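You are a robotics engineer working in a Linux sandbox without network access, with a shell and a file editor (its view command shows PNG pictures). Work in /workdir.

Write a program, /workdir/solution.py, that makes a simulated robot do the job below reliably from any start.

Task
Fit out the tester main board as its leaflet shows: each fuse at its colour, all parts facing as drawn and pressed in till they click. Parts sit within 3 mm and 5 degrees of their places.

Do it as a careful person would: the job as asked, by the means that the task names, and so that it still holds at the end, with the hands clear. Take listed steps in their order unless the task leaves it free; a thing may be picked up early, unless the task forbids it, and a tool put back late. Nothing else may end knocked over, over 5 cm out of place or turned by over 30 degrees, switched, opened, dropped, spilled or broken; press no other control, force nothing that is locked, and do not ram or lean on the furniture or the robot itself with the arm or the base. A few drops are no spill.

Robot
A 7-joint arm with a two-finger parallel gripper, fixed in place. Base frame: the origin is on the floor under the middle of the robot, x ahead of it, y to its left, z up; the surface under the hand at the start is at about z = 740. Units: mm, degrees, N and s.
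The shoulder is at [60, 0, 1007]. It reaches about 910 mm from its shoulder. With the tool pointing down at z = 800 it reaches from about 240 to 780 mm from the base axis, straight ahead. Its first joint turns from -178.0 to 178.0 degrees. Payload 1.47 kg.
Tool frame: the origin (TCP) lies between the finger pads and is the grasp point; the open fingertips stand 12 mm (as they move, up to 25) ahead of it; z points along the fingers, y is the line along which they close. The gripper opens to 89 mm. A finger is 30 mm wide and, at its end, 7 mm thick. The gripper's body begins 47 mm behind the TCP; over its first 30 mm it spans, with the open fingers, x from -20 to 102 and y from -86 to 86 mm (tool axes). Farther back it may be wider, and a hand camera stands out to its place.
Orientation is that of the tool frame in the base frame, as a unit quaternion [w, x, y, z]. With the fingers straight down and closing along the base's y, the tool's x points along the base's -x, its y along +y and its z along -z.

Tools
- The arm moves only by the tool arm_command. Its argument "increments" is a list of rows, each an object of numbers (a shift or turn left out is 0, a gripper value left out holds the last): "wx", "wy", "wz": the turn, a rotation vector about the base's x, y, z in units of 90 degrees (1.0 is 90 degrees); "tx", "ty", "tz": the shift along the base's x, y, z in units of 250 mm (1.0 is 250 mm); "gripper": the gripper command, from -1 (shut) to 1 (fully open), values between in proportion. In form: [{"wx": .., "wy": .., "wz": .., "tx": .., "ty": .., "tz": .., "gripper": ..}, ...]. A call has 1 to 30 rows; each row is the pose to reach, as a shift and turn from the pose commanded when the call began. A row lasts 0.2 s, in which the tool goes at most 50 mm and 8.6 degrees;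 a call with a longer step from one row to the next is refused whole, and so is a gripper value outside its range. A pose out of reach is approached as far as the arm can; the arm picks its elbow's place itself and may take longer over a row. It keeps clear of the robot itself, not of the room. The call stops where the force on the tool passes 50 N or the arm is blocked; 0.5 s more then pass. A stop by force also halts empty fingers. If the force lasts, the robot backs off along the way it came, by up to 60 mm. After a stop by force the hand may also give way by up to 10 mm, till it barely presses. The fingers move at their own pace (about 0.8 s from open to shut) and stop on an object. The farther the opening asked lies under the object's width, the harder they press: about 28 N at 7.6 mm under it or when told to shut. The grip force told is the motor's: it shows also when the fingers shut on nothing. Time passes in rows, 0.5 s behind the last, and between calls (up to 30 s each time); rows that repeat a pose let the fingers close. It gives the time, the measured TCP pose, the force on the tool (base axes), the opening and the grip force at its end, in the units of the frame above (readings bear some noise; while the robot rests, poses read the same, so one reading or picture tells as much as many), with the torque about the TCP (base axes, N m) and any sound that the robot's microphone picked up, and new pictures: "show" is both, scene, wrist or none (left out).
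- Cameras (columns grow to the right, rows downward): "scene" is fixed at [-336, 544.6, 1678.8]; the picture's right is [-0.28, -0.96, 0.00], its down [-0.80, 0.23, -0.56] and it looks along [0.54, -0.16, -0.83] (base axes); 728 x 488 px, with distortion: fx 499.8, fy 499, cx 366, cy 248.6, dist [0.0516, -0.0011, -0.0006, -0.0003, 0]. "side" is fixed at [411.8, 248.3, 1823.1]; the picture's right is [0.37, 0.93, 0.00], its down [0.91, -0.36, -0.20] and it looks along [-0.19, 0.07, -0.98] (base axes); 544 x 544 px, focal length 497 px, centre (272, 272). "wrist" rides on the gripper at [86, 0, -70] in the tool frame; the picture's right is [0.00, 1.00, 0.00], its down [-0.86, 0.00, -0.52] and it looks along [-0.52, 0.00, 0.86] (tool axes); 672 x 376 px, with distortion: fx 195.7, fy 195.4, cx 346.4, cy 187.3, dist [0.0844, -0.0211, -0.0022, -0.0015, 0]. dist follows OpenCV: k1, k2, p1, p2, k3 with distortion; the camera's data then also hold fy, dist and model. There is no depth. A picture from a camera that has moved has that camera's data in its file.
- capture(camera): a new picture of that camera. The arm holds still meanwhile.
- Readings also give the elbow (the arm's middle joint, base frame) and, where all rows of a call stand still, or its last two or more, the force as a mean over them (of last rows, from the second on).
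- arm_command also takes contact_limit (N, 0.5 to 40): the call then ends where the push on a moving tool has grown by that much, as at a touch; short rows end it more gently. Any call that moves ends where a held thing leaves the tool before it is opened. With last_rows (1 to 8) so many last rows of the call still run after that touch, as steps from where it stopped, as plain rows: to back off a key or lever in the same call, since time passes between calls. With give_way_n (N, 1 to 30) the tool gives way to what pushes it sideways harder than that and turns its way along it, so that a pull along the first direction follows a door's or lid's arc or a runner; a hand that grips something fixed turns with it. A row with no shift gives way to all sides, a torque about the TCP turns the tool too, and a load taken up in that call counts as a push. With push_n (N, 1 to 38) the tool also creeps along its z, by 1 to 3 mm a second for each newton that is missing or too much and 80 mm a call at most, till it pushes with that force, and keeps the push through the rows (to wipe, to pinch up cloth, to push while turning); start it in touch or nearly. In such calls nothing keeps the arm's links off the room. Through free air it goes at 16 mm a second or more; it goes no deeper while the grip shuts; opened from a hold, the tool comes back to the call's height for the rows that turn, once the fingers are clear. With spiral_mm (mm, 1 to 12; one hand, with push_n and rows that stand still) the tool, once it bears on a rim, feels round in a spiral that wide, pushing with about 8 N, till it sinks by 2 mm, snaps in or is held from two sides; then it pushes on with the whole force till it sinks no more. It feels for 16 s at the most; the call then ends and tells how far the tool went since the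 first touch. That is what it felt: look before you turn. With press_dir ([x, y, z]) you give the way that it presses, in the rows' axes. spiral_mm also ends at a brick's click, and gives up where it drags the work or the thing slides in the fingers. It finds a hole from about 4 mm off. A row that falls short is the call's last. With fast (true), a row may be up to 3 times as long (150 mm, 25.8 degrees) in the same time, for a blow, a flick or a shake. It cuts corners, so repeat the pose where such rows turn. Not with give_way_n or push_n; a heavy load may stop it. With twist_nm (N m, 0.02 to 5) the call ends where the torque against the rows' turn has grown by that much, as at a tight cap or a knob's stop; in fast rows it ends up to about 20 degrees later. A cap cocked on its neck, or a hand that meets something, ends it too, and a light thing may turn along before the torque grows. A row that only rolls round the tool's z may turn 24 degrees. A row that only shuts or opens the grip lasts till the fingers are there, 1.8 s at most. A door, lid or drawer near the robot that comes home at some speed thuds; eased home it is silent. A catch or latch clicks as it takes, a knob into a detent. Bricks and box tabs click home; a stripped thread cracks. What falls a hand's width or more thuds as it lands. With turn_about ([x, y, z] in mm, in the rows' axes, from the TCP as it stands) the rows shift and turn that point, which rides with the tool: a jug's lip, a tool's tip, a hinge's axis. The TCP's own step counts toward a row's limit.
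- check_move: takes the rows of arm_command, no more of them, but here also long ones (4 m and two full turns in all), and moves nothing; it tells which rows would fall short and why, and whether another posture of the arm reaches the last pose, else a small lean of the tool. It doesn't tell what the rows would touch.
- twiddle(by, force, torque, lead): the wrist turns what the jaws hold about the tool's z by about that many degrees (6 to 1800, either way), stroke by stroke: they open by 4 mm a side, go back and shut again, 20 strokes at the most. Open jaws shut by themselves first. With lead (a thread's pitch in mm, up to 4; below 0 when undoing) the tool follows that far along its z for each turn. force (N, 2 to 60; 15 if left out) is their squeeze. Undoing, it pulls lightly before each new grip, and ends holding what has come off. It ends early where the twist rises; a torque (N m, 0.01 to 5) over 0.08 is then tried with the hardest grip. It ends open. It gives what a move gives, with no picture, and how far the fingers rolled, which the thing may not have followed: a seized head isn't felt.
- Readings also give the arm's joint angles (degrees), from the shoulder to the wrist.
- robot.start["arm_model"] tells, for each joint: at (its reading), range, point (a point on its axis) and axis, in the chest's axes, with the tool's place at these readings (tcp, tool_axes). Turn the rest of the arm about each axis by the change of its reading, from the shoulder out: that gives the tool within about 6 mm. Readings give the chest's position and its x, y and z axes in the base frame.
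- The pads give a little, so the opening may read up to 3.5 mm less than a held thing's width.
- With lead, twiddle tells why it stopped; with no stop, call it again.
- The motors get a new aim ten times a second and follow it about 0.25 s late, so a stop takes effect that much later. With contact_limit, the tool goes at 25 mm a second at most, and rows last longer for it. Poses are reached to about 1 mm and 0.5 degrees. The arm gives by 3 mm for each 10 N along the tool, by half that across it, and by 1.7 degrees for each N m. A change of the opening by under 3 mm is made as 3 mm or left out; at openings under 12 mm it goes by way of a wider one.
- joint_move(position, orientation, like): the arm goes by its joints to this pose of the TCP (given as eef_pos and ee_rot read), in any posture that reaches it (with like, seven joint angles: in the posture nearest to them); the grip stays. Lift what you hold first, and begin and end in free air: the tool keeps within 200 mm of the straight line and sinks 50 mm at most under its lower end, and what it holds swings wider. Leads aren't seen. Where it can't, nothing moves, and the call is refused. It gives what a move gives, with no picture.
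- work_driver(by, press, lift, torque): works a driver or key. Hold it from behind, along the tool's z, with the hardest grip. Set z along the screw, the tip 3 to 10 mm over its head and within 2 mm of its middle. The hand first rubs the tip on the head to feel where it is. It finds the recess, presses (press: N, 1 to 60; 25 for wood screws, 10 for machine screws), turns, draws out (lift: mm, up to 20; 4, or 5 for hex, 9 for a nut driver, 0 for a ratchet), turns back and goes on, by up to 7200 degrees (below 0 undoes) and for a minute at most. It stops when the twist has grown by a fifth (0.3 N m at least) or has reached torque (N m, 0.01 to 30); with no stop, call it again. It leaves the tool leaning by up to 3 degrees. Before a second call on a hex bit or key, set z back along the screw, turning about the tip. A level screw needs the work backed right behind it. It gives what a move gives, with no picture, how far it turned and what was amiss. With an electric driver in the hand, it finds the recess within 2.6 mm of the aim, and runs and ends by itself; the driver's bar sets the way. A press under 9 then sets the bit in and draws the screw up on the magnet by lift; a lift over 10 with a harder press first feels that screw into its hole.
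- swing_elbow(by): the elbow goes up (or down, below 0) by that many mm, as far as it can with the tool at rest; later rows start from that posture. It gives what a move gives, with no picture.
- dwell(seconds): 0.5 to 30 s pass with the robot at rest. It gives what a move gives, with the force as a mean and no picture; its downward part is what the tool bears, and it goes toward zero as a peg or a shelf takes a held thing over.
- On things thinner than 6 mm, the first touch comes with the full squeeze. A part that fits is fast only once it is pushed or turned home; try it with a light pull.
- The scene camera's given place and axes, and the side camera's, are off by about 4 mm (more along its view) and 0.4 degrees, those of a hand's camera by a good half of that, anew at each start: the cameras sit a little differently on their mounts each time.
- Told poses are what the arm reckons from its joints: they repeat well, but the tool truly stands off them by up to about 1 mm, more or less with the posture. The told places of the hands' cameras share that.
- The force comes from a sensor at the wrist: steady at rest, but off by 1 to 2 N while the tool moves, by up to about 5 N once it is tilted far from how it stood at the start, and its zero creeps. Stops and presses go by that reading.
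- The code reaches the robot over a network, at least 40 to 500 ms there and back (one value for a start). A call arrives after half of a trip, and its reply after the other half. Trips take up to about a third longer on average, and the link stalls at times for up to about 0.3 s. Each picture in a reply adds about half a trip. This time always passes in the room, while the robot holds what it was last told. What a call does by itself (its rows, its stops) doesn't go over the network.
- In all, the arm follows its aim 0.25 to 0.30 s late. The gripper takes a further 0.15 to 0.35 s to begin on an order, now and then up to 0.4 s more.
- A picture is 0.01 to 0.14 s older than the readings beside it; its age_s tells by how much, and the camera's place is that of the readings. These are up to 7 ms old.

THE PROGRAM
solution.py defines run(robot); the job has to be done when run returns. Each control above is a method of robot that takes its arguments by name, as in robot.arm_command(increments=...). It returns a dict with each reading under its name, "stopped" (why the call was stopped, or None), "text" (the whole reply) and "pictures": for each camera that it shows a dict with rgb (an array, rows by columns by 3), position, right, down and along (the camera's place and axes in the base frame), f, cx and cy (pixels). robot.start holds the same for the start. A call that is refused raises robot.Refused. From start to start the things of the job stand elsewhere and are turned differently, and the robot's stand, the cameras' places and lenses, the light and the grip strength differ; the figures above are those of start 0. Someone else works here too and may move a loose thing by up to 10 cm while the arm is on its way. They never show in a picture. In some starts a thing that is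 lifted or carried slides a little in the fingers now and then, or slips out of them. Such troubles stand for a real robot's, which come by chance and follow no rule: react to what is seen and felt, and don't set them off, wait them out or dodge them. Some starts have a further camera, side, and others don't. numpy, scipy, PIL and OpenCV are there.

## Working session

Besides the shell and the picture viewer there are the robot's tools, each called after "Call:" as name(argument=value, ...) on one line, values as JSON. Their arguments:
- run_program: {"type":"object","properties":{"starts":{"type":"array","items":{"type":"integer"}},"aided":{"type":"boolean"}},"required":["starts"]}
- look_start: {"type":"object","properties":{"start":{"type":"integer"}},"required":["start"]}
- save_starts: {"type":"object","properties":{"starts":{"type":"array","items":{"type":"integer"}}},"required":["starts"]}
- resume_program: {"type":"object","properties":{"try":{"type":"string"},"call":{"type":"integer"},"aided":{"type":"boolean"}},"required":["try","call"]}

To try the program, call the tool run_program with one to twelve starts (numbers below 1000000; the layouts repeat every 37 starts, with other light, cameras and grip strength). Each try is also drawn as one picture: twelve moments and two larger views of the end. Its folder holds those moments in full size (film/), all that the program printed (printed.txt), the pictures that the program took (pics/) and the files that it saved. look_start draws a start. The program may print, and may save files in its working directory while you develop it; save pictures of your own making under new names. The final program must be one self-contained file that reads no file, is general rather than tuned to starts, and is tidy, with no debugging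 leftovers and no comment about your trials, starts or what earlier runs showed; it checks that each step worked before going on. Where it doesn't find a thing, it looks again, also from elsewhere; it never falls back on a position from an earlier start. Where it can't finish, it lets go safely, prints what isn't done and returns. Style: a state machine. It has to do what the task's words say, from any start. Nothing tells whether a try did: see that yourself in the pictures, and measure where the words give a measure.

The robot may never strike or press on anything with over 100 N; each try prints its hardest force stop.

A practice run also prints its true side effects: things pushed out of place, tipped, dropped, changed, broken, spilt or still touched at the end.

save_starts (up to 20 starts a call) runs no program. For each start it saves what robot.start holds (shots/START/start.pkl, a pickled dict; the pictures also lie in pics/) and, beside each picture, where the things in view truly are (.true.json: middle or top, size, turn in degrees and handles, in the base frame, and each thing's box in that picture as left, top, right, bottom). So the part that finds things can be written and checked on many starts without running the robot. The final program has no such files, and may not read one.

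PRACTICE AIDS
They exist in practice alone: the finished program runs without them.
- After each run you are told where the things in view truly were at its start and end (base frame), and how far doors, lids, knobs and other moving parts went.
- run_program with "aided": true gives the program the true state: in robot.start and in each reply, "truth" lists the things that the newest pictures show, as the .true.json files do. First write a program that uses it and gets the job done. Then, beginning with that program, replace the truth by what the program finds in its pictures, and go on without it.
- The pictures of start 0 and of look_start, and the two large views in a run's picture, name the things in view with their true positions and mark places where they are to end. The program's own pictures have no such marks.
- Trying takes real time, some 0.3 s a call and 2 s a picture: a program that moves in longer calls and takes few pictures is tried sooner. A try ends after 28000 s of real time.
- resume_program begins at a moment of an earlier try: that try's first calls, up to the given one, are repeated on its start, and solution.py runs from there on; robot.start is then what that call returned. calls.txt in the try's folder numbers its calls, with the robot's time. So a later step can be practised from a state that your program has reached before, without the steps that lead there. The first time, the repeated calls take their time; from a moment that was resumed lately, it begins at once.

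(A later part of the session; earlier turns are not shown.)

```bash
cd /workdir; cat src/60_job.py | head -520
```

```text
# ---------------------------------------------------------------- the job

BOARD_HEIGHT = 754
TABLE_VIEWS = [((side * x, y, 205), 20 * (-1) ** (x // 120), 25)
               for side, y in ((1, -120), (-1, 30)) for x in range(-360, 361, 120)]
BOARD_VIEWS = [((-60, 0, 165), 90, 0), ((-60, -130, 200), 0, 45), ((60, -130, 200), 0, 45),
               ((60, 0, 165), -90, 0), ((0, 40, 170), 0, 0)]


def viewpoint(eye, yaw, lean):
    """The tool's pose that has the camera at `eye`; at yaw 0 that is on the leaflet's side of the hand."""
    R = about(Z, yaw) @ about(X, lean) @ about(Z, -90) @ DOWNWARD
    return pose(R, eye - R @ LENS[:3, 3])


def close_viewpoints(point):
    """Poses of the tool from which the camera sees a point from near by."""
    tools = np.array([viewpoint(point, yaw, lean) for yaw in range(0, 360, 30) for lean in (-10, 15, 40)])
    rays = 140 * unit(np.array([(side, -0.15, 1) for side in (-0.45, 0.45)])) @ LENS[:3, :3].T
    return np.concatenate([tools @ pose(p=-ray) for ray in rays])


def on_board(part):
    return abs(part.middle[0]) < 150 and -92 < part.middle[1] < 120


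def beside(part, others):
    return any(other is not part and norm(other.middle - part.middle) < 75 for other in others)


class Job:
    """The state machine: each state is a method that gives the next state."""
    MOST_TROUBLES, MOST_SURVEYS, MOST_MOVES = 40, 12, 12

    def __init__(self, robot):
        self.robot, self.arm, self.scene = robot, Arm(robot), Scene()
        self.steps, self.suspects, self.hidden = list(STEPS), [], []
        self.plan, self.way_back, self.offset, self.idle_force = None, None, np.eye(4), np.zeros(3)
        self.troubles = self.setbacks = self.surveys = self.tries = self.checks = 0
        self.surveyed = self.holding = False

    def run(self):
        state = self.find_board
        while state:
            try:
                state = state()
            except (Trouble, self.robot.Refused) as trouble:
                print(f"{state.__name__}: {trouble}")
                self.troubles, self.setbacks = self.troubles + 1, self.setbacks + 1
                state = self.recover if self.troubles < self.MOST_TROUBLES + 3 else None
        undone = [f"{len(seats)} {kind.name}" for kind in KINDS if (seats := self.scene.free_seats(kind))]
        print("Not fitted: " + ", ".join(undone) if undone else "All parts are fitted.")

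    # ------------------------------------------------------------ looking

    def relief(self):
        return self.arm.relief(self.scene.bodies(*[self.plan.part] if self.holding else []))

    def tour(self, stations, shift=(0, 0, 0)):
        """Views from some stations, or from as near to each as the arm gets."""
        views, relief, changes = [], self.relief(), grid(range(-60, 240, 30), (0, -50, 50, -100, 100))
        self.arm.rise(relief)
        self.arm.grip(89)
        for eye, yaw, lean in stations:
            inward = unit((self.arm.model.shoulder - eye) * (1, 1, 0))
            tools = [viewpoint(np.add(eye, shift) + pull * inward, yaw + spin, lean) for pull, spin in changes]
            if self.arm.aim(tools, relief, abs(changes) @ (1 / 25, 1 / 100 if lean == 25 else 1 / 15)):
                views.append(self.arm.look())
        return views

    def circle(self, point, count=3):
        """Close views of a point from different sides."""
        views, relief, tools = [], self.relief(), close_viewpoints(point)
        self.arm.rise(relief)
        self.arm.grip(89)
        while len(views) < count and len(tools) and self.arm.aim(tools, relief):
            views.append(self.arm.look())
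            tools = tools[unit((tools @ LENS)[:, :3, 3] - point) @ unit(views[-1].eye - point) < 0.8]
        return views

    def find_board(self):
        """Finds the board roughly in the first pictures, else in more that the hand takes all round."""
        views = [View.of(picture, np.eye(4)) for picture in self.robot.start["pictures"].values()]
        start, axis = self.arm.tool, self.arm.model.shoulder * (1, 1, 0)
        for angle in (0, 30, -30, 60, -60, 90, -90):
            if angle:
                goal = pose(about(Z, angle), axis) @ pose(p=-axis) @ start
                self.arm.swing_to(goal, np.add(self.robot.start["joint angles"], angle * np.eye(7)[0]))
                views.append(self.arm.look())
            board = spot_board(views, BOARD_HEIGHT)
            if board is not None:
                self.arm.use_bench(board)
                return self.survey
        print("The board was not found.")

    def settle_frames(self, views):
        """Fixes the colour balance, the camera's seat and the bench frame from the first views."""
        gain = GREY / np.median(np.concatenate([table_colours(view) for view in views]), 0)
        for view in views:
            balance(view, gain)
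        board, mount, agreement = calibrate(views, slide_to_fit(views, BOARD, np.eye(4), 10))
        self.arm.use_bench(self.arm.bench @ board)
        if agreement < 0.6:
            raise Trouble("the board does not show clearly")
        self.arm.gain, self.arm.mount = gain, mount
        for view in views:
            view.camera = inv(board) @ view.camera @ mount

    def survey(self):
        """Looks over the whole bench, each time from other places, and lists the loose things anew."""
        self.surveys += 1
        if self.surveys > self.MOST_SURVEYS:
            return self.finish
        shift = about(Z, 137 * self.surveys) @ (35, 0, -15) * (self.surveys > 1)
        views = self.tour(TABLE_VIEWS + BOARD_VIEWS, shift)
        if self.arm.gain is None:
            self.settle_frames(views)
        self.scene.start_over(views)
        self.surveyed, self.setbacks, self.suspects = True, 0, []
        return self.choose

    def examine(self):
        """Looks closely at a place where things may not be as they were thought to be."""
        point = self.suspects.pop()
        self.scene.revise(self.circle(point), point)
        return self.choose

    # ------------------------------------------------------------ deciding

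    def next_plan(self, due):
        """The first good plan for the parts on the board and those that are due, else the best one."""
        loose = [part for part in self.scene.loose() if part.moves < self.MOST_MOVES]
        seats = {part: self.scene.open_seats(part) for part in due}
        planners = [Planner(self.arm, self.scene, part, True) for part in loose if on_board(part)]
        planners += [Planner(self.arm, self.scene, part) for part in loose if seats.get(part) and not on_board(part)]
        best = None
        for planner in planners:
            best = best_plan([best, planner.find_picks().plan(seats.get(planner.part, []))])
            if best and best.score > -1.5:
                return best
        if not best or best.score < -6:
            neighbours = [part for part in loose if part.moves < 2 and beside(part, [each.part for each in planners])]
            cost = 8 + 4 * min([planner.part.moves for planner in planners], default=0)
            plans = [Planner(self.arm, self.scene, part, True).find_picks().shifting(cost) for part in neighbours]
            plans += [way(planner) for planner in planners for way in (Planner.fetching, Planner.dragging)]
            best = best_plan([best] + plans)
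        return best

    def choose(self):
        """Picks the next thing to do, going by the leaflet's steps."""
        if self.troubles >= self.MOST_TROUBLES:
            return self.finish
        if self.suspects:
            return self.examine
        lost = any(self.scene.missing(kind) > 0 for step in self.steps for kind in step)
        if lost and not self.surveyed or self.setbacks >= 3:
            return self.survey
        while self.steps and not any(map(self.scene.free_seats, self.steps[0])):
            self.steps.pop(0)
        if not self.steps:
            return self.check
        for part in self.scene.loose():
            seat = self.scene.seat_under(part)
            if seat is not None and not part.pressed:
                self.plan = Plan(part, np.zeros((), GRASP), seat, seat, (None, None))
                return self.press
        self.plan = self.next_plan([part for part in self.scene.loose() if part.kind in self.steps[0]])
        if not self.plan:
            self.tries += 1
            if self.tries < 3:
                return self.survey
            self.steps, self.tries = self.steps[1:], 0
        elif self.plan.part.doubtful:
            self.suspects.append(self.plan.part.middle)
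            self.plan.part.examined = True
        else:
            return self.approach
        return self.choose

    # ------------------------------------------------------------ handling a part

    def approach(self):
        """Goes over the part and makes sure that it still lies there, unless it has proved hidden from there."""
        arm, part, grasp, relief = self.arm, self.plan.part, self.plan.grasp, self.relief()
        part.failed_grasps.append(part.pose @ grasp["pose"])
        arm.rise(relief)
        arm.grip(grasp["opening"])
        if not arm.travel(arm.over(backed(part.pose @ grasp["pose"]), relief), self.plan.pick_posture, relief):
            self.setbacks += 0.5
            return self.choose
        before = part.pose
        if not self.scene.confirm(part, arm.look()) and all(norm(part.middle - place) > 4 for place in self.hidden):
            self.suspects.append(part.middle)
            self.hidden.append(part.middle)
            part.failed_grasps.pop()
            self.setbacks += 0.5
            return self.choose
        if norm((part.pose - before)[:3, 3]) > 2.5 or angle_between(part.pose, before) > 6:
            part.failed_grasps.pop()
            return self.choose
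        return getattr(self, self.plan.manner)

    def drag(self):
        """Slides a part along under the tips of the shut fingers."""
        arm, plan, part = self.arm, self.plan, self.plan.part
        self.suspects.append(part.middle)
        part.moves += 1
        if not 1 < arm.ease_to(lifted(part.pose @ plan.grasp["pose"], -5), 3, Z) < 8:
            raise Trouble(f"the fingertips missed the {part.kind.name}")
        held = inv(part.pose) @ arm.tool
        arm.nudge(-1.5 * Z)
        arm.line(plan.goal @ held, 6, contact_limit=9)
        self.scene.put(part, arm.tool @ inv(held))
        self.suspects[-1], self.tries = part.middle, 0
        arm.line(lifted(arm.tool, 30), 8)
        return self.choose

    def pick(self):
        arm, part, grasp = self.arm, self.plan.part, self.plan.grasp
        self.idle_force = arm.force
        if arm.ease_to(part.pose @ grasp["pose"], 4) > 2.5:
            raise Trouble(f"the fingers met something on their way to the {part.kind.name}")
        arm.grip(0)
        if arm.width < 4:
            raise Trouble(f"the fingers missed the {part.kind.name}")
        grasp["pose"] = inv(part.pose) @ arm.tool
        self.way_back = Plan(part, grasp, part.pose, None, (arm.joints, arm.joints))
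        self.holding, self.surveyed, self.tries, part.moves = True, False, 0, part.moves + 1
        arm.load = apply(inv(grasp["pose"]), part.shape.skin(4.5)[0])
        return self.lift if self.scene.wedge(part) is None else self.hang

    def hang(self):
        """Lets a foam hang on the fuse that is wedged in it; it slides off slowly, and the blades then touch its top."""
        arm, part, touches = self.arm, self.plan.part, 0
        depth = FOAM_TOP - apply(part.pose, BLADE_ENDS)[:, 2].min()
        on_top = pose(p=3 * part.pose[:3, 1] + depth * Z) @ self.scene.wedge(part) @ arm.tool
        self.suspects.append(on_top[:3, 3])
        arm.line(lifted(arm.tool, depth + 4), 4, contact_limit=7)
        for cycle in range(45):
            arm.line(lifted(on_top, 4), 4)
            for _ in range(min(cycle, 4)):
                arm.wait(30)
            touches += bool(arm.line(lifted(on_top, -4), 2, contact_limit=3))
            if touches > 2 + cycle / 3:
                return self.lift
        part.moves += 5
        self.give_up()

    def lift(self):
        """Lifts the gripped part; where it catches under something, tries again a little to the side."""
        arm, planner = self.arm, Planner(self.arm, self.scene, self.plan.part)
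        start, height = arm.tool, 1.5
        for shift in [planner.slide_out(), *planner.sidesteps()]:
            if shift.any():
                arm.line(pose(p=(*shift, height)) @ start, 4, contact_limit=6)
            if not arm.line(backed(arm.tool), 6, contact_limit=7):
                return self.carry if abs(arm.width - self.plan.grasp["width"] + 0.3) <= 2 else self.put_aside
            height = max(height, (arm.tool - start)[2, 3] - 2.5)
        return self.pull if on_board(planner.part) else self.give_up()

    def pull(self):
        """Draws out a part that is jammed on the board with a steady pull, to which it yields slowly."""
        arm, start = self.arm, self.plan.part.pose @ self.plan.grasp["pose"]
        for step in range(130):
            felt, risen = arm.force - self.idle_force, (arm.tool - start)[2, 3]
            if risen > 14 and felt[2] > -6:
                return self.put_aside
            if risen < step / 15 - 2:
                break
            if felt[2] < -25:
                arm.wait(8)
            else:
                arm.nudge(np.r_[np.clip(felt[:2] / 6, -1, 1), 2.2])
        self.give_up()

    def give_up(self):
        """Has a part that does not come up let go of where it is."""
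        self.plan = self.way_back
        raise Trouble(f"the {self.plan.part.kind.name} does not come up")

    def put_aside(self):
        """Plans to set down a part that may sit askew in the fingers."""
        self.plan.grasp["width"] = np.nan
        self.plan = Planner(self.arm, self.scene, self.plan.part, True).holding(self.plan).shifting() or self.way_back
        return self.carry

    def carry(self):
        plan, relief = self.plan, self.relief()
        if self.arm.travel(self.arm.over(backed(plan.goal @ plan.grasp["pose"]), relief), plan.place_posture, relief):
            return self.set_down if np.isnan(plan.grasp["width"]) or plan is self.way_back else self.align
        if plan is self.way_back:
            raise Trouble(f"there is no way to carry the {plan.part.kind.name}")
        return self.rethink

    def rethink(self):
        """Plans anew for the part in the hand; failing that, it goes back to where it lay."""
        plan, self.tries = self.plan, self.tries + 1
        planner = Planner(self.arm, self.scene, plan.part, True).holding(plan)
        self.plan = self.tries < 4 and planner.plan([] if plan.seat is None else [plan.seat]) or self.way_back
        return self.carry

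    def align(self):
        """Sees how the part sits in the fingers and, over a seat, just where the board is."""
        arm, plan, part = self.arm, self.plan, self.plan.part
        view, tool = arm.look(fingers_hidden=False), arm.tool
        bodies = self.scene.bodies(part) + [(finger_shape(round(arm.width)), tool)]
        expected = tool @ inv(plan.grasp["pose"])
        fit = fit_in_hand(part.kind, view, bodies, expected, tool)
        if fit.quality < 0.6 * part.kind.believable:
            if plan.seat is not None:
                raise Trouble(f"the {part.kind.name} does not show in the fingers")
            self.suspects.append(plan.goal[:3, 3])
            return self.set_down
        grasp = inv(fit.pose) @ tool
        slid, turned = norm((grasp - plan.grasp["pose"])[:3, 3]), angle_between(grasp, plan.grasp["pose"])
        plan.grasp["pose"], arm.load = grasp, apply(inv(grasp), part.shape.skin(4.5)[0])
        if 15 < turned < 165:
            return self.put_aside
        if slid > 3 or turned > 7:
            return self.rethink
        if plan.seat is None:
            return self.set_down
        patch = view.patch(plan.seat[:3, 3], 100, 1.2).against(bodies + [(part.shape, fit.pose)])
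        self.offset = align_edges(BOARD, [patch], np.eye(4), FREE[:2], (2, 2))[0]
        return self.insert

    def insert(self):
        """Lowers the pins into their slots, feeling for them if need be, and pushes till the part clicks.

        A fuse would turn in the fingers if it were rubbed over its holder, so it is dabbed on instead.
        """
        arm, plan, part = self.arm, self.plan, self.plan.part
        home, fuse = self.offset @ plan.goal @ plan.grasp["pose"], part.kind in FUSES
        pins, floor = -part.shape.bounds[0, 2], home[2, 3]
        entered = floor + (pins - 2.5 if fuse else pins / 2 + 2)
        if arm.ease_to(lifted(home, pins + 3), 4, Z) > 4:
            raise Trouble(f"something is in the way of the {part.kind.name}")
        clicks = arm.clicks
        for shift in (0, 1.2, -1.2, 2.4, -2.4) if fuse else (0,):
            if shift:
                arm.nudge(2.5 * Z)
            arm.nudge((pose(p=(0, shift, pins + 1.5)) @ home - arm.tool)[:3, 3])
            zero = arm.force
            arm.push_down(entered, 6 if fuse else 13, zero)
            if arm.clicks > clicks or arm.tool[2, 3] < entered:
                break
        if not fuse and arm.clicks == clicks and arm.tool[2, 3] > entered:
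            arm.feel_in()
        if arm.clicks == clicks and arm.tool[2, 3] < entered:
            arm.push_down(floor - 3, 30, zero)
        stands = -2 < arm.tool[2, 3] - floor < 7 if fuse else arm.tool[2, 3] < entered
        if arm.clicks > clicks or stands:
            self.release()
            if arm.clicks == clicks:
                return self.press
            part.seat, self.setbacks = plan.seat, 0
            return self.choose
        self.tries += 1
        if self.tries > 2:
            if part.fit.lead < 250:
                part.pose, self.way_back.goal = part.pose @ HALF_TURN, self.way_back.goal @ HALF_TURN
                self.way_back.grasp["pose"] = HALF_TURN @ self.way_back.grasp["pose"]
            raise Trouble(f"the {part.kind.name} does not go in")
        if arm.line(lifted(arm.tool, 30), 12):
            raise Trouble(f"the {part.kind.name} did not come up")
        return self.align

    def press(self):
        """Presses a part that stands in its seat home with the shut fingers."""
        arm, part, seat, relief = self.arm, self.plan.part, self.plan.seat, self.relief()
        part.pressed = True
        arm.rise(relief)
        arm.grip(0)
        top = seat[:3, 3] + (part.shape.bounds[1, 2] + finger_tip(0)) * Z
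        if arm.aim(pose(about(Z, np.arange(0, 360, 90)) @ DOWNWARD, top), relief, (0, 1, 0, 1)):
            goal = pose(arm.tool[:3, :3], top)
            arm.ease_to(lifted(goal, 8), 4)
            arm.nudge(np.zeros(3))
            clicks = arm.clicks
            arm.push_down(top[2] - 3, 32, arm.force)
            if arm.clicks > clicks or abs(arm.tool[2, 3] - top[2]) < 1.6:
                part.seat, part.pose = seat, seat
            arm.line(lifted(arm.tool, 30), 12)
        if part.seat is None:
            self.suspects.append(part.middle)
        return self.choose

    def set_down(self):
        plan = self.plan
        left = self.arm.ease_to(lifted(plan.goal @ plan.grasp["pose"], -4), 3)
        if left > 12 and plan is not self.way_back:
            raise Trouble(f"something is in the way of the {plan.part.kind.name}")
        self.release()
        if np.isnan(plan.grasp["width"]) or plan is self.way_back:
            self.suspects.append(plan.part.middle)
        else:
            plan.part.pose = at_rest(plan.part.shape, plan.goal)[0]
        return self.choose

    def release(self):
        """Lets go of the part at the plan's goal and draws the hand away."""
        arm, plan = self.arm, self.plan
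        arm.grip(max(plan.grasp["span"], arm.width) + Planner.RELEASE)
        self.holding, self.tries, arm.load = False, 0, arm.load[:0]
        self.scene.put(plan.part, plan.goal)
        if arm.line(backed(arm.tool), 8) or not arm.rise(self.relief()):
            raise Trouble("stopped while drawing the hand away")

    def recover(self):
        """Takes a held part back to where it lay; otherwise draws the hand away, to look at the place."""
        arm, place = self.arm, self.arm.tool[:3, 3] * (1, 1, 0)
        if self.holding and arm.width > 4:
            self.suspects.append(self.plan.goal[:3, 3])
            if self.plan is not self.way_back:
                self.plan = self.way_back
                return self.carry
            arm.ease_to(lifted(arm.tool, TABLE - arm.tool[2, 3]), 3)
        if self.holding:
            self.scene.drop(self.plan.part)
        self.holding, arm.load = False, arm.load[:0]
        if arm.width > 4:
            arm.grip(arm.width + 6)
        arm.line(backed(arm.tool), 8)
        if not self.surveys or self.arm.gain is None:
            return self.survey
        self.suspects.append(place)
        return self.choose

    # ------------------------------------------------------------ ending

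    def check(self):
        """Looks the board over; parts that do not show in their seats count as loose again."""
        self.checks += 1
        views = self.tour(BOARD_VIEWS)
        wrong = [part for part in self.scene.parts if part.seat is not None and not self.scene.in_seat(part, views)]
        for part in wrong:
            print(f"A {part.kind.name} does not sit right.")
            part.seat, part.pressed = None, False
            self.suspects.append(part.middle)
        self.steps = list(STEPS)
        return self.choose if wrong and self.checks < 3 else self.finish

    def finish(self):
        """Takes the open hand well clear of the board."""
        self.arm.rise(self.relief())
        self.arm.grip(89)
        self.arm.line(lifted(self.arm.tool, max(0, 150 - self.arm.tool[2, 3])))


def run(robot):
    Job(robot).run()
```

```bash
cd /workdir; cat src/40_arm.py
```

```text
# ---------------------------------------------------------------- the arm

class Kinematics:
    """Forward and inverse kinematics for many postures at once, in any one frame."""
    MAST = (-100, 168, 0)
    LOWEST = (-180, -55, -180, -180, -180, -15, -180)

    def __init__(self, start, base):
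        model = start["arm_model"]
        chest = base @ pose(np.array(start["chest axes"]).T, start["chest position"])
        self.zero, self.limits = np.array(model["at"]), np.array(model["range"])
        self.points = apply(chest, np.array(model["point"]))
        self.axes = unit(np.array(model["axis"]) @ chest[:3, :3].T)
        self.tool = chest @ pose(np.array(model["tool_axes"]).T, model["tcp"])
        self.chest, self.shoulder, self.mast = chest, self.points[0], apply(chest, np.array([self.MAST]))[0]
        self.limits[:, 0] = np.maximum(self.limits[:, 0], self.LOWEST)

    def forward(self, q):
        """Tool poses, and a point on each joint's axis and its direction."""
        R = turn((q - self.zero)[..., None] * self.axes)
        links = pose(R, self.points - (R @ self.points[:, :, None])[..., 0])
        for i in range(1, 7):
            links[:, i] = links[:, i - 1] @ links[:, i]
        points = apply(links, self.points[:, None])[:, :, 0]
        return links[:, 6] @ self.tool, points, (links[..., :3, :3] @ self.axes[:, :, None])[..., 0]

    def strain(self, q):
        """How awkward postures are, and the slope of that."""
        weight = np.array([0, 0, 1 / 60, 0, 1 / 110, 0, 1 / 250]) ** 2
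        over = (q - np.clip(q, self.limits[:, 0] + 25, self.limits[:, 1] - 25)) / 15
        return (weight * q * q + over ** 2).sum(1), 2 * weight * q + over / 7.5

    def clear(self, joints, relief):
        """Whether the links, given by the points on the joints' axes, are clear of the stand's mast and the bench."""
        share = np.linspace(0, 1, 8)[:, None]
        links = np.concatenate([(1 - share) * joints[:, [a]] + share * joints[:, [b]] for a, b in ((1, 3), (3, 5), (5, 6))], 1)
        ball = 55 * unit(grid((-1, 0, 1), (-1, 0, 1), (-1, -0.01)))
        return ((norm((links - self.mast)[..., :2], axis=2) > 85).all(1)
                & (relief.gap(pose(p=links[:, [13, 14, 15, 23]]), ball, Relief.WIDE) > 5).all(1))

    def solve(self, goal, q, steps=30, relax=True):
        """Postures that reach the goals, starting from q, and whether each does."""
        for left in range(steps, -1, -1):
            tool, points, axes = self.forward(q)
            spin = rotvec(goal[..., :3, :3] @ tool[:, :3, :3].swapaxes(1, 2))
            error = np.c_[(goal[..., :3, 3] - tool[:, :3, 3]) / 300, np.radians(spin)]
            if left == 0:
                return q, norm(error, axis=1) < 2e-3
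            Jt = np.concatenate([np.cross(axes, tool[:, None, :3, 3] - points) / 300, axes], 2)
            J = Jt.swapaxes(1, 2)
            ease = np.clip(-150 * self.strain(q)[1], -10, 10) * (relax and left > 6)
            ease = np.radians(ease)[..., None]
            step = ease + Jt @ np.linalg.solve(J @ Jt + 1e-3 * np.eye(6), error[..., None] - J @ ease)
            step = np.degrees(step[..., 0])
            step /= np.maximum(1, abs(step).max(1, keepdims=True) / 25)
            q = np.clip(q + step, self.limits[:, 0] + 5, self.limits[:, 1] - 5)

    def postures(self, goals):
        """Several postures for each goal, and their strain; infinite where one fails or can't lift the tool clear."""
        seeds = np.array([[swing, 0, -swing, 90, twist, 60, roll] for roll in (-110, 0, 110)
                          for swing, twist in ((0, 0), (-25, 50), (25, -50))], float)
        wrist = (goals[:, :3, 3] - 200 * goals[:, :3, 2] - self.shoulder) @ self.chest[:3, :3]
        q = np.tile(seeds, (len(goals), 1, 1))
        q[..., 0] += np.degrees(np.arctan2(wrist[:, 1], wrist[:, 0]))[:, None]
        goals = np.repeat(goals, len(seeds), 0)
        q, ok = self.solve(goals, q.reshape(-1, 7))
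        ok &= self.solve(lifted(backed(goals), np.maximum(78 - goals[:, 2, 3], -15)), q, 8, False)[1]
        strain = np.where(ok, self.strain(q)[0], np.inf)
        return q.reshape(-1, len(seeds), 7), strain.reshape(-1, len(seeds))


@lru_cache(None)
def finger_points(width, opening):
    """Points on the space that the fingers' ends sweep as they shut from an opening to a width."""
    tip, inner, outer = finger_tip(width), width / 2 + 0.8, opening / 2
    pieces = (((-15.5, 15.5), (inner, outer + 7), (tip - 30, tip)),
              ((-10, 10), (outer + 7, outer + 15), (tip - 30, tip - 9)))
    shape = Shape(*[box("black", x, side * np.array(y), z) for x, y, z in pieces for side in (-1, 1)])
    return np.concatenate([shape.wire(5)[0], shape.corners.reshape(-1, 3)])


@lru_cache(None)
def body_points(opening):
    """Points on the rest of the hand."""
    links = finger_shape(opening)
    points = np.concatenate([PALM.skin(22)[0], PALM.wire(22)[0], PALM.corners.reshape(-1, 3),
                             links.corners.reshape(-1, 3), links.wire(20)[0]])
    points = points[points[:, 2] < -12]
    return points[np.unique(np.round(points / 9), axis=0, return_index=True)[1]]


def way_out(tools):
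    """The steepest way up that open fingers can take without brushing what stands between them."""
    return unit(Z - tools[..., 2, 1, None] * tools[..., :3, 1])


def backed(tools, distance=25):
    return pose(p=distance * way_out(tools)) @ tools


class Trouble(Exception):
    """A step did not go as planned."""


class Arm:
    """The robot, commanded in the bench frame."""
    HOVER, CRUISE = 48, 95

    def __init__(self, robot):
        self.robot, self.reply = robot, robot.start
        self.mount, self.gain, self.bias, self.load = np.eye(4), None, np.zeros(3), np.zeros((0, 3))
        self.refused, self.clicks = np.zeros((0, 7)), 0
        self.use_bench(np.eye(4))

    def use_bench(self, bench):
        self.bench, self.model = bench, Kinematics(self.robot.start, inv(bench))
        column = Shape(box("white", span(0, 170), span(0, 170), (-300, 70)))
        self.column = column, pose(self.model.chest[:3, :3], self.model.shoulder)

    def relief(self, bodies):
        """All that the arm has to keep clear of, given the bodies on the bench."""
        return Relief(bodies + [(SURROUNDINGS, np.eye(4)), self.column])

    @property
    def tool(self):
        rotation = Rotation.from_quat(np.roll(self.reply["ee_rot"], -1))
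        return inv(self.bench) @ pose(rotation.as_matrix(), self.reply["eef_pos"] + self.bias)

    @property
    def joints(self):
        return np.array(self.reply["joint angles"])

    @property
    def width(self):
        return self.reply["grip_width"]

    @property
    def force(self):
        return self.bench[:3, :3].T @ self.reply.get("mean force", self.reply["contact_force"])

    @property
    def outline(self):
        """Points on the hand and on what it holds."""
        opening = round(self.width)
        return np.concatenate([finger_points(opening, opening), body_points(opening), self.load])

    def look(self, fingers_hidden=True):
        """A new view from the hand's camera, whose place also corrects the told place of the tool."""
        view = View.of(self.robot.capture(camera="wrist")["pictures"]["wrist"], inv(self.bench))
        self.bias = self.bias + self.bench[:3, :3] @ (view.camera @ inv(LENS) - self.tool)[:3, 3]
        view.camera = view.camera @ self.mount
        view.hide_hand(self.width if fingers_hidden else None, inv(LENS @ self.mount))
        if self.gain is not None:
            balance(view, self.gain)
        return view

    def note(self, reply):
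        """Takes in a reply of the robot; gives the reason if it stopped."""
        self.reply = reply
        heard = [line for line in reply["text"].splitlines() if line.startswith("heard")]
        self.clicks += any("snap" in line or "click" in line for line in heard)
        if len(self.load) and self.width < 4:
            self.load = self.load[:0]
            raise Trouble("the part slipped out of the fingers")
        return reply["stopped"]

    def command(self, rows, **options):
        return self.note(self.robot.arm_command(increments=rows, **options))

    def wait(self, seconds):
        self.note(self.robot.dwell(seconds=seconds))

    def grip(self, opening):
        self.command([{"gripper": float(np.clip(opening / 44.4 - 1, -1, 1))}])

    def line(self, goal, step=35, **options):
        """Moves straight; gives the reason if the robot stopped on the way."""
        shift = self.bench[:3, :3] @ (goal - self.tool)[:3, 3]
        spin = self.bench[:3, :3] @ rotvec(goal[:3, :3] @ self.tool[:3, :3].T)
        count = int(min(max(norm(shift) / step, norm(spin) / 8), 29)) + 1
        rows = np.outer(np.arange(1, count + 1) / count, np.r_[shift / 250, spin / 90]).tolist()
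        return self.command([dict(zip(("tx", "ty", "tz", "wx", "wy", "wz"), row)) for row in rows], **options)

    def ease_to(self, goal, force, way=None):
        """Comes down on a pose, along the fingers' way out unless told another, till it touches with a force.

        Gives the distance that is left.
        """
        entry = backed(goal) if way is None else pose(p=12 * way) @ goal
        if entry[2, 3] > self.tool[2, 3] - 3 or not self.line(entry, contact_limit=force + 2):
            self.line(goal, 6, contact_limit=force)
        return norm((goal - self.tool)[:3, 3])

    def nudge(self, shift):
        """Shifts the place that the motors aim at, and rests there to feel the force."""
        return self.command([dict(zip(("tx", "ty", "tz"), (self.bench[:3, :3] @ shift / 250).tolist()))] * 3)

    def push_down(self, floor, force, zero):
        """Pushes down till it clicks, gets below a height or takes a force, then eases off.

        The arm yields askew under load, which would jam the pins; so each step also gives way sideways.
        """
        clicks, aim, felt = self.clicks, self.tool[:3, 3], self.force - zero
        for _ in range(25):
            if self.clicks > clicks or self.tool[2, 3] < floor or felt[2] > force:
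                break
            step = np.r_[np.clip(felt[:2] / 4, -1.5, 1.5), -2.2]
            if self.nudge(step):
                return
            aim, felt = aim + step, self.force - zero
        if felt[2] > 4:
            self.nudge(self.tool[:3, 3] - aim)

    def feel_in(self):
        """Feels round for the slots under what is held, till it sinks into them."""
        self.command([{"tz": 0.0}] * 4, push_n=9, spiral_mm=2.5, press_dir=[0, 0, -1])

    def at(self, goal, tolerance=2.5):
        return norm((goal - self.tool)[:3, 3]) < tolerance and angle_between(goal, self.tool) < tolerance

    def over(self, T, relief):
        """The lowest pose straight over T that is well clear of everything."""
        lowest = apply(T, self.outline)[:, 2].min()
        return lifted(T, max(0, self.HOVER - lowest, 12 - relief.gap(T, self.outline, Relief.WIDE)))

    def aloft(self, T, posture):
        """The pose over T that is as near to cruising height as the arm gets from a posture, and its posture."""
        tools = lifted(T, np.linspace(max(0, self.CRUISE - apply(T, self.outline)[:, 2].min()), 0, 5))
        q, reached = self.model.solve(tools, np.tile(posture, (5, 1)), 10, False)
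        best = np.r_[reached[:-1], True].argmax()
        return tools[best], q[best]

    def rise(self, relief):
        """Lifts the hand straight up; tells whether it is then clear of everything."""
        clear = self.over(self.tool, relief)
        top = self.aloft(clear, self.joints)[0]
        if not self.at(top, 4):
            self.line(top, 20)
        return self.tool[2, 3] > clear[2, 3] - 6

    def postures(self, goals, relief):
        """Several postures for each goal, and their strain (infinite where one fails or collides)."""
        q, strain = self.model.postures(goals)
        clear = self.model.clear(self.model.forward(q.reshape(-1, 7))[1], relief).reshape(strain.shape)
        clear &= (abs(q[:, :, None] - self.refused).max(3) > 15).all(2)
        return q, np.where(clear, strain, np.inf)

    def routes(self, goal, posture):
        """Lists of postures to pass through on the way to a goal, the most direct first."""
        yield posture[None]
        for rise, shares in itertools.product((0, 25, 55, 90, 140, 200), ([0.5], [0, 1], [0.33, 0.67], [0, 0.5, 1])):
            shares = np.array(shares)[:, None]
            q = self.joints + shares * (posture - self.joints)
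            places = self.tool[:3, 3] + shares * (goal - self.tool)[:3, 3] + rise * Z
            q, reached = self.model.solve(pose(self.model.forward(q)[0][:, :3, :3], places), q, 10, False)
            if reached.all():
                yield np.concatenate([q, posture[None]])

    def safe(self, route, relief, over_table):
        """Whether a route stays in free air and, if asked, keeps the tool over the table."""
        stops = np.concatenate([self.joints[None], route])
        q = np.concatenate([np.linspace(a, b, int(abs(b - a).max() / 2.5) + 3)[1:] for a, b in zip(stops, stops[1:])])
        tools, joints, _ = self.model.forward(q)
        places, ends = tools[:, :2, 3], tools[[0, -1], :2, 3]
        low, high = np.minimum(ends.min(0) - 12, (-370, -140)), np.maximum(ends.max(0) + 12, (360, 170))
        if over_table and ((places < low) | (places > high)).any():
            return False
        lowest = apply(tools, self.outline)[..., 2].min()
        return (lowest > self.HOVER - 14 and relief.gap(tools, self.outline, Relief.WIDE).min() > 4
                and self.model.clear(joints[len(joints) // 8:], relief).all())

    def travel(self, goal, posture, relief):
        """Goes through free air to a pose, in the posture nearest to a given one; tells whether there was a way.

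        Moves by the joints may sag, so they begin and end high up.
        """
        if not self.rise(relief):
            raise Trouble("stopped while lifting")
        (nearest,), (reached,) = self.model.solve(goal, posture[None], 12, False)
        top, nearest = self.aloft(goal, nearest)
        routes = (route for over_table in (True, False)[len(self.load) == 0:] for route in self.routes(top, nearest)
                  if self.safe(route, relief, over_table))
        for route in itertools.islice(routes, 3 * int(reached)):
            if all(map(self.swing_to, [*self.model.forward(route)[0][:-1], top], route)):
                if not self.at(goal, 4) and self.line(goal, 20):
                    raise Trouble("stopped on the way down")
                return True
        self.refused = np.vstack([self.refused[-15:], posture])
        return False

    def swing_to(self, goal, posture):
        """Moves by the joints, unless the robot refuses."""
        goal = self.bench @ goal
        try:
            reply = self.robot.joint_move(
                position=(goal[:3, 3] - self.bias).tolist(), like=posture.tolist(),
                orientation=np.roll(Rotation.from_matrix(goal[:3, :3]).as_quat(), 1).tolist())
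        except self.robot.Refused:
            return False
        if self.note(reply):
            raise Trouble("stopped on the way")
        return True

    def aim(self, tools, relief, costs=0):
        """Goes to the handiest of some poses, or as low over it as is safe; tells whether it could."""
        tools = np.array([self.over(T, relief) for T in tools])
        q, strain = self.postures(tools, relief)
        cost = np.where(strain < 4, strain, np.inf) + (abs(q - self.joints).max(2) / 110) ** 2 + np.reshape(costs, (-1, 1))
        for _ in range(3):
            best = np.unravel_index(cost.argmin(), cost.shape)
            if cost[best] < np.inf and self.travel(tools[best[0]], q[best], relief):
                return True
            cost[abs(q - q[best]).max(2) < 25] = np.inf
        return False
```

```bash
cd /workdir; cat src/50_plan.py
```

```text
# ---------------------------------------------------------------- planning

GRASP = np.dtype([("pose", float, (4, 4)), ("attitude", int), ("span", int), ("width", float),
                  ("hold", float), ("opening", int), ("score", float)])


@lru_cache(None)
def grasps_of(shape):
    """Ways to hold a shape by two opposite sides.

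    Each has the tool's pose in the shape's frame, a number for its attitude, the shape's greatest
    span between the fingers, the width gripped, and the side of a square as large as the contact.
    """
    found = []
    for axis in range(3):
        cells = grid(*[[0] if a == axis else np.arange(shape.bounds[0, a] + 0.4, shape.bounds[1, a], 1.5) for a in range(3)])
        inside = np.delete((cells[:, None] > shape.low - 0.4) & (cells[:, None] < shape.high + 0.4), axis, 2).all(2)
        cells, inside = cells[inside.any(1)], inside[inside.any(1)]
        top, bottom = np.where(inside, shape.high[:, axis], -99).max(1), np.where(inside, shape.low[:, axis], 99).min(1)
        for angle in np.arange(0, 360, 7.5):
            across = np.eye(3)[axis]
            along = about(across, angle) @ np.roll(across, 1)
            side = np.cross(across, along)
            u, v = cells @ side, cells @ along
            offset, tip = grid(np.arange(-18, 19, 3.0), np.r_[5:16:0.75, 16:31:1.5]).T
            middle, tip = offset + u[cells[:, 2] >= 0].mean(), tip + v.min()
            margin = np.minimum(15.5 - abs(u - middle[:, None]), tip[:, None] - v)
            high, low = np.where(margin > -1.5, top, -99).max(1), np.where(margin > -1.5, bottom, 99).min(1)
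            snug = np.exp(np.minimum((top - bottom) - (high - low)[:, None], 0) / 2)
            hold = 1.5 * np.sqrt((snug * np.clip(margin / 1.5 + 0.2, 0, 1) * (cells[:, 2] >= 0)).sum(1))
            places = (np.outer(middle, side) + np.outer(tip - finger_tip(np.clip(high - low, 0, 88)), along)
                      + np.outer(high + low, across) / 2)
            for sign in (1, -1):
                rows = np.zeros(len(hold), GRASP)
                rows["pose"] = pose(np.transpose([sign * side, sign * across, along]), places)
                rows["attitude"], rows["span"], rows["width"], rows["hold"] = len(found), round(shape.size[axis]), high - low, hold
                rows["score"] = 5 * np.minimum(hold / 18, 1) ** 0.5 - abs(offset) / 25 - (tip - v.min()) / 60 - (0, 0.7, 2)[axis]
                found.append(rows[hold > 4.5])
    return np.concatenate(found)


def room(relief, tools, spans, openings):
    """A score for the room that the hand has at each pose; minus infinity where it does not fit."""
    scores = np.full(len(tools), -np.inf)
    upright = (tools[:, 2, 2] < -0.34) & (abs(tools[:, 2, 1]) < 0.75)
    for width, opening in set(zip(spans[upright], openings[upright])):
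        fingers, body = finger_points(width, opening), body_points(opening)
        each = np.flatnonzero(upright & (spans == width) & (openings == opening))
        tight = relief.gap(tools[each], fingers, Relief.TIGHT)
        slanted = np.flatnonzero(abs(tools[each, 2, 1]) > 0.08)
        for back in (8, 16, 25):
            on_the_way = relief.gap(backed(tools[each[slanted]], back), fingers, Relief.TIGHT)
            tight[slanted] = np.minimum(tight[slanted], on_the_way)
        each, tight = each[tight > 0], tight[tight > 0]
        clearance = relief.gap(tools[each], body, Relief.ROOMY)
        each, tight, clearance = (values[clearance > 4] for values in (each, tight, clearance))
        scores[each] = (np.minimum(tight, 2.5) / 6 + np.minimum(clearance, 16) / 12
                        + 1.5 * (relief.gap(tools[each], fingers, Relief.SNUG) > 0)
                        + 0.5 * (relief.gap(tools[each], fingers, Relief.ROOMY) > 0)
                        - 3.5 * (1.1 + tools[each, 2, 2]) ** 2 - 4 * tools[each, 2, 1] ** 2 - 3.7)
    return scores


def best_of_each(groups, scores, count):
    """The numbers of the best member of each group, the best first."""
    order = np.argsort(-scores)[:np.isfinite(scores).sum()]
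    return order[np.sort(np.unique(groups[order], return_index=True)[1])][:count]


def resting(shape, down):
    """The pose of a shape on the table over the origin, with one of its directions pointing down."""
    T = pose(swing(np.array(down), -Z)) @ pose(p=-shape.middle)
    return lifted(T, TABLE - shape.lowest(T))


def on_bare_table(T, grasps, play):
    return grasps["score"] + room(Relief([]), T @ grasps["pose"], grasps["span"], grasps["span"] + play)


@lru_cache(None)
def sequels(shape, down, for_seat):
    """The best grasps on a resting shape; to go on to a seat they have to come from near its top."""
    grasps = grasps_of(shape)
    scores = on_bare_table(resting(shape, down), grasps, 14) - 5 * for_seat * grasps["pose"][:, 2, 2]
    return grasps[best_of_each(grasps["attitude"], scores, 4 if for_seat else 16)]


def touches(part, tools, width):
    """Grasps of a width from poses of the tool in the bench frame."""
    grasps = np.zeros(len(tools), GRASP)
    grasps["pose"], grasps["attitude"] = inv(part.pose) @ tools, np.arange(len(tools))
    grasps["span"] = grasps["width"] = width
    return grasps


class Plan:
    """To take a part with a grasp and bring it to a goal, which is a seat or a place on the table.

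    `manner` names the state that deals with the part once the hand is over it.
    """

    def __init__(self, part, grasp, goal, seat, postures, score=0, manner="pick"):
        self.part, self.grasp, self.goal, self.seat, self.score = part, grasp.copy(), goal, seat, score
        (self.pick_posture, self.place_posture), self.manner = postures, manner


class Planner:
    """Finds ways to move one part; one that is in the way has to leave its place."""
    RELEASE = 8

    def __init__(self, arm, scene, part, in_the_way=False):
        self.arm, self.scene, self.part, self.shape, self.in_the_way = arm, scene, part, part.shape, in_the_way
        self.relief = arm.relief(scene.bodies(part))
        self.picks, self.postures = np.zeros(0, GRASP), {}

    def handiness(self, tools, spans, openings):
        """The room for the hand at some poses, less a rough cost of stretching or folding the arm."""
        reach = norm(tools[:, :3, 3] - 250 * tools[:, :3, 2] - self.arm.model.shoulder, axis=1)
        return room(self.relief, tools, spans, openings) - (np.maximum(abs(reach - 470) - 180, 0) / 70) ** 2

    def skewed(self, grasps, skew):
        """Grasps turned about the vertical, which take the part by its edges."""
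        grasps["pose"] = inv(self.part.pose) @ nudged(self.part.pose, (0, 0, 0, 0, 0, skew), self.shape.middle) @ grasps["pose"]
        across = inv(grasps["pose"])[:, 1] @ np.c_[self.shape.corners.reshape(-1, 3), np.ones(8 * len(self.shape.low))].T
        grasps["span"], grasps["width"] = np.minimum(4 * np.ceil(abs(across).max(1) / 2), 74), np.nan
        grasps["score"] -= np.maximum(12 - grasps["hold"], 0) * abs(skew) / 60
        return grasps

    def find_picks(self, skew=0):
        """Lists the grasps by which the part can be lifted from where it lies."""
        grasps = grasps_of(self.shape).copy()
        if self.scene.wedge(self.part) is not None:
            upright = (self.part.pose @ grasps["pose"])[:, 2, 2] < -0.95
            return self.rate(grasps[upright & (grasps["span"] > 20)])
        return self.rate(self.skewed(grasps[grasps["hold"] > 7], skew) if skew else grasps)

    def rate(self, grasps, plays=((14, 0), (8, 0.6), (4, 1.6))):
        """Lists those of some grasps that the arm can take, with an opening, a score and a posture for each."""
        tools, fits = self.part.pose @ grasps["pose"], np.full(len(grasps), -np.inf)
        for play, cost in plays:
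            tight = np.flatnonzero(fits < -1.2 - cost)
            score = self.handiness(tools[tight], grasps["span"][tight], grasps["span"][tight] + play) - cost
            better = tight[score > fits[tight]]
            fits[better], grasps["opening"][better] = score[score > fits[tight]], grasps["span"][better] + play
        grasps["score"] += fits
        for failed in self.part.failed_grasps:
            grasps["score"] -= 2 * np.exp(-(angle_between(tools, failed) / 25) ** 2)
        leaders = best_of_each(grasps["attitude"], grasps["score"], 90)
        cost = np.full(grasps["attitude"].max() + 1, np.inf)
        if len(leaders):
            q, strain = self.arm.postures(tools[leaders], self.relief)
            cost[grasps["attitude"][leaders]] = strain.min(1)
            self.postures = dict(zip(grasps["attitude"][leaders], q[np.arange(len(q)), strain.argmin(1)]))
        grasps["score"] -= cost[grasps["attitude"]]
        self.picks = grasps[np.isfinite(grasps["score"])]
        return self

    def holding(self, plan):
        """Leaves only the grasp that the hand has on the part."""
        self.picks, self.postures = np.array([plan.grasp]), {plan.grasp["attitude"]: plan.pick_posture}
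        return self

    def best(self, grasps, goals, scores, groups, seat=None, manner="pick"):
        """The best plan among pairs of a grasp and a goal, once the room and the reach there count."""
        tools = goals @ grasps["pose"]
        scores = scores + self.handiness(tools, grasps["span"], grasps["span"] + self.RELEASE)
        leaders = best_of_each(groups, scores, 36)
        if len(leaders):
            q, strain = self.arm.postures(tools[leaders], self.relief)
            first = np.array([self.postures[attitude] for attitude in grasps["attitude"][leaders]])
            total = scores[leaders, None] - strain - (abs(q - first[:, None]).max(2) / 250) ** 2
            i, j = np.unravel_index(total.argmax(), total.shape)
            if np.isfinite(total[i, j]):
                grasp, goal = grasps[leaders[i]], goals[leaders[i]]
                return Plan(self.part, grasp, goal, seat, (first[i], q[i, j]), total[i, j], manner)

    def insertion(self, seat):
        """A plan that takes the part straight to a seat."""
        firm = self.picks[(self.picks["hold"] > 5.5) & (self.picks["score"] > self.picks["score"].max() - 6)]
        turns = [np.eye(4), HALF_TURN][:1 + self.part.kind.reversible]
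        grasps, flip = np.tile(firm, len(turns)), np.repeat(np.arange(len(turns)), len(firm))
        scores = grasps["score"] + np.minimum(grasps["hold"] - 10, 0) / 4
        return self.best(grasps, (seat @ turns)[flip], scores, 2 * grasps["attitude"] + flip, seat)

    def spots(self):
        """Places on the bare table, well apart, and a score for each."""
        free = cv2.distanceTransform((self.relief.height[0] < TABLE + 1).astype(np.uint8), cv2.DIST_L2, 5)
        places = grid(np.arange(-375, 361, 5), np.arange(-145, 181, 5))
        clear, way = free[tuple((places - Relief.CORNER).astype(int).T)], norm(places - self.part.middle[:2], axis=1)
        reach = norm(places - self.arm.model.shoulder[:2], axis=1)
        brink = np.minimum(places[:, 1] - BENCH.bounds[0, 1], BENCH.bounds[1, 0] - places[:, 0])
        scores = (np.minimum(clear - 40, 0) / 12 + np.minimum(brink - 60, 0) / 25 - way / 700
                  - (np.maximum(abs(reach - 470) - 120, 0) / 120) ** 2 - 3 * (self.in_the_way & (way < 70)))
        scores[(clear < self.shape.size.max() / 2 + 6) | (places[:, 1] > 50) & (abs(places[:, 0]) < 280)] = -np.inf
        chosen = []
        while len(chosen) < 7 and np.isfinite(scores.max()):
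            chosen.append((places[scores.argmax()], scores.max()))
            scores[norm(places - chosen[-1][0], axis=1) < 70] = -np.inf
        return chosen

    def prospects(self, goals, down, for_seat=True):
        """How handy the part is to take up at each of some poses with a direction pointing down."""
        again = sequels(self.shape, down, for_seat)
        tools, spans = (goals[:, None] @ again["pose"]).reshape(-1, 4, 4), np.tile(again["span"], len(goals))
        return self.handiness(tools, spans, spans + (14 if for_seat else 8)).reshape(len(goals), -1).max(1)

    def parking(self, downs, cost=0):
        """A plan that sets the part down, handy to take up again, with one of some directions pointing down."""
        options, spots = [], self.spots()
        for down in map(tuple, downs):
            rest = resting(self.shape, down)
            picks = best_of_each(self.picks["attitude"], on_bare_table(rest, self.picks, self.RELEASE), 8)
            goals = [(pose(about(Z, yaw), (*place, 0)) @ rest, worth) for place, worth in spots for yaw in range(0, 360, 30)]
            if len(picks) and goals:
                later = self.prospects(np.array([goal for goal, _ in goals]), down)
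                later = np.maximum(later - max(later.max(), -3), -5)
                options += [(i, goal, worth + bonus) for i in picks for (goal, worth), bonus in zip(goals, later)]
        if options:
            each, goals, worth = map(np.array, zip(*options))
            for former in self.part.places + [self.part.pose]:
                worth -= 3 * (norm((goals - former)[:, :3, 3], axis=1) < 60) * (angle_between(goals, former) < 50)
            return self.best(self.picks[each], goals, self.picks["score"][each] + worth - cost, np.arange(len(each)))

    def steady_rests(self):
        """The ways to rest that are square and not too tall; the low controller also settles from a slant."""
        rests = self.shape.rests
        slants = -about(Y, (-20, 20)) @ Z if self.shape is CONTROLLER else rests[:0]
        return np.concatenate([rests[(abs(rests).max(1) > 0.97) & (abs(rests) @ self.shape.size < 45)], slants])

    def shifting(self, cost=0):
        """A plan that sets the part down elsewhere, as nearly the same way up as it can rest."""
        rests = self.steady_rests()
        likeness = -rests @ self.part.pose[2, :3]
        return self.parking(rests[likeness > likeness.max() - 0.3], cost)

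    def turns_left(self, down):
        """How often a part that rests with a direction pointing down has to be set down anew."""
        return 1.0 * (abs(down[..., 1]) < 0.7) if self.part.kind.reversible else np.round(down[..., 2] + 1)

    def idling(self):
        """The cost of a move that turns the part no nearer to its seat."""
        return 0 if self.in_the_way else 3 + 4 * self.part.moves

    def plan(self, seats):
        """The best plan with the listed grasps, counting each further handling against it; None if there is none."""
        if not len(self.picks):
            return None
        plans, now = [], self.turns_left(-self.part.pose[2, :3])
        for plan in filter(None, map(self.insertion, seats)):
            plans.append(plan)
            if plan.score > 1.5:
                return plan
        rests = self.steady_rests()
        turns = self.turns_left(rests) + 0.25 * (abs(rests[:, 0]) > 0.5)
        for left in np.unique(turns):
            cost = 1.5 + 2.5 * (left - np.clip(now - 1, 0, left)) + (left >= now) * self.idling()
            if all(plan.score < self.picks["score"].max() - cost for plan in plans):
                plans += filter(None, [self.parking(rests[turns == left], cost)])
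        return best_plan(plans)

    def fetching(self):
        """The best plan that takes the part askew, to set it down where it is handier."""
        return best_plan(self.find_picks(skew).shifting(6 + self.idling()) for skew in (-40, -20, 20, 40))

    def dragging(self):
        """A plan that slides the part over the table, under the shut fingers, to where it is handier."""
        shape, T, middle = self.shape, self.part.pose, self.part.middle
        top = Relief([(shape, T)]).height[(Relief.SNUG, *(middle[:2] - Relief.CORNER).astype(int))]
        if shape.lowest(T) > TABLE + 2.5:
            return None
        leans = turn([0 * X] + [angle * axis for angle in (-40, -20, 20, 40) for axis in (X, Y)])
        R = (about(Z, np.arange(0, 360, 30))[:, None] @ leans @ DOWNWARD).reshape(-1, 3, 3)
        low_edges = -np.sign(R[:, 2].round(2)) * (15.5, 7, finger_tip(0))
        tools = pose(R, np.r_[middle[:2], top]) @ pose(p=-low_edges)
        picks = self.rate(touches(self.part, tools, 0), [(0, 0)]).picks
        changes = grid(*[np.arange(-75, 76, 15)] * 2, [0], [0], [0], (0, -45, 45, -90, 90))
        shares = np.linspace(0, 1, 11)
        paths = nudged(T, changes[:, None] * shares[:, None], shape.middle)
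        rubbing = (self.relief.gaps(paths, shape.wire(5)[0], Relief.TIGHT) < -2.5).sum(2)
        ends = apply(paths[:, -1], shape.middle[None])[:, 0]
        free = (rubbing <= rubbing[:, :1] * (shares < 0.45)).all(1) & (ends[:, 0] < 365) & (ends[:, 1] > -150)
        if not len(picks) or not free.any():
            return None
        goals = paths[free, -1]
        worth = self.prospects(goals, tuple(-T[2, :3]), False) - abs(changes[free]).sum(1) / 120 - 4 - self.idling()
        each, best = grid(range(len(picks)), np.argsort(-worth)[:10]).T.astype(int)
        halfway = room(self.relief, paths[free, 5][best] @ picks["pose"][each], picks["span"][each], picks["span"][each])
        scores = picks["score"][each] + worth[best] + halfway / 4
        return self.best(picks[each], goals[best], scores, np.arange(len(each)), manner="drag")

    def slide_out(self):
        """The least level shift that takes the held part from under anything that overhangs it."""
        shifts = grid(*[np.arange(-12, 13, 2)] * 2, [1.5])
        moves = pose(p=shifts)
        free = self.relief.gap(moves @ self.part.pose, self.shape.wire(5)[0], Relief.TIGHT) > -3
        free &= self.relief.gap(moves @ self.arm.tool, finger_points(*[round(self.arm.width)] * 2), Relief.TIGHT) > -1
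        if free.any() and self.shape.lowest(self.part.pose) < TABLE + 3:
            return shifts[free][norm(shifts[free], axis=1).argmin(), :2]
        return np.zeros(2)

    def sidesteps(self):
        """Small level shifts of the held part, those into the most open space first."""
        shifts = 5 * np.array([X, -X, Y, -Y])
        gaps = self.relief.gaps(pose(p=2 * shifts + 4 * Z) @ self.part.pose, self.shape.wire(5)[0], Relief.SNUG)
        return shifts[np.argsort((gaps < 0).sum(1)), :2]


def best_plan(plans):
    return max(filter(None, plans), key=lambda plan: plan.score, default=None)
```

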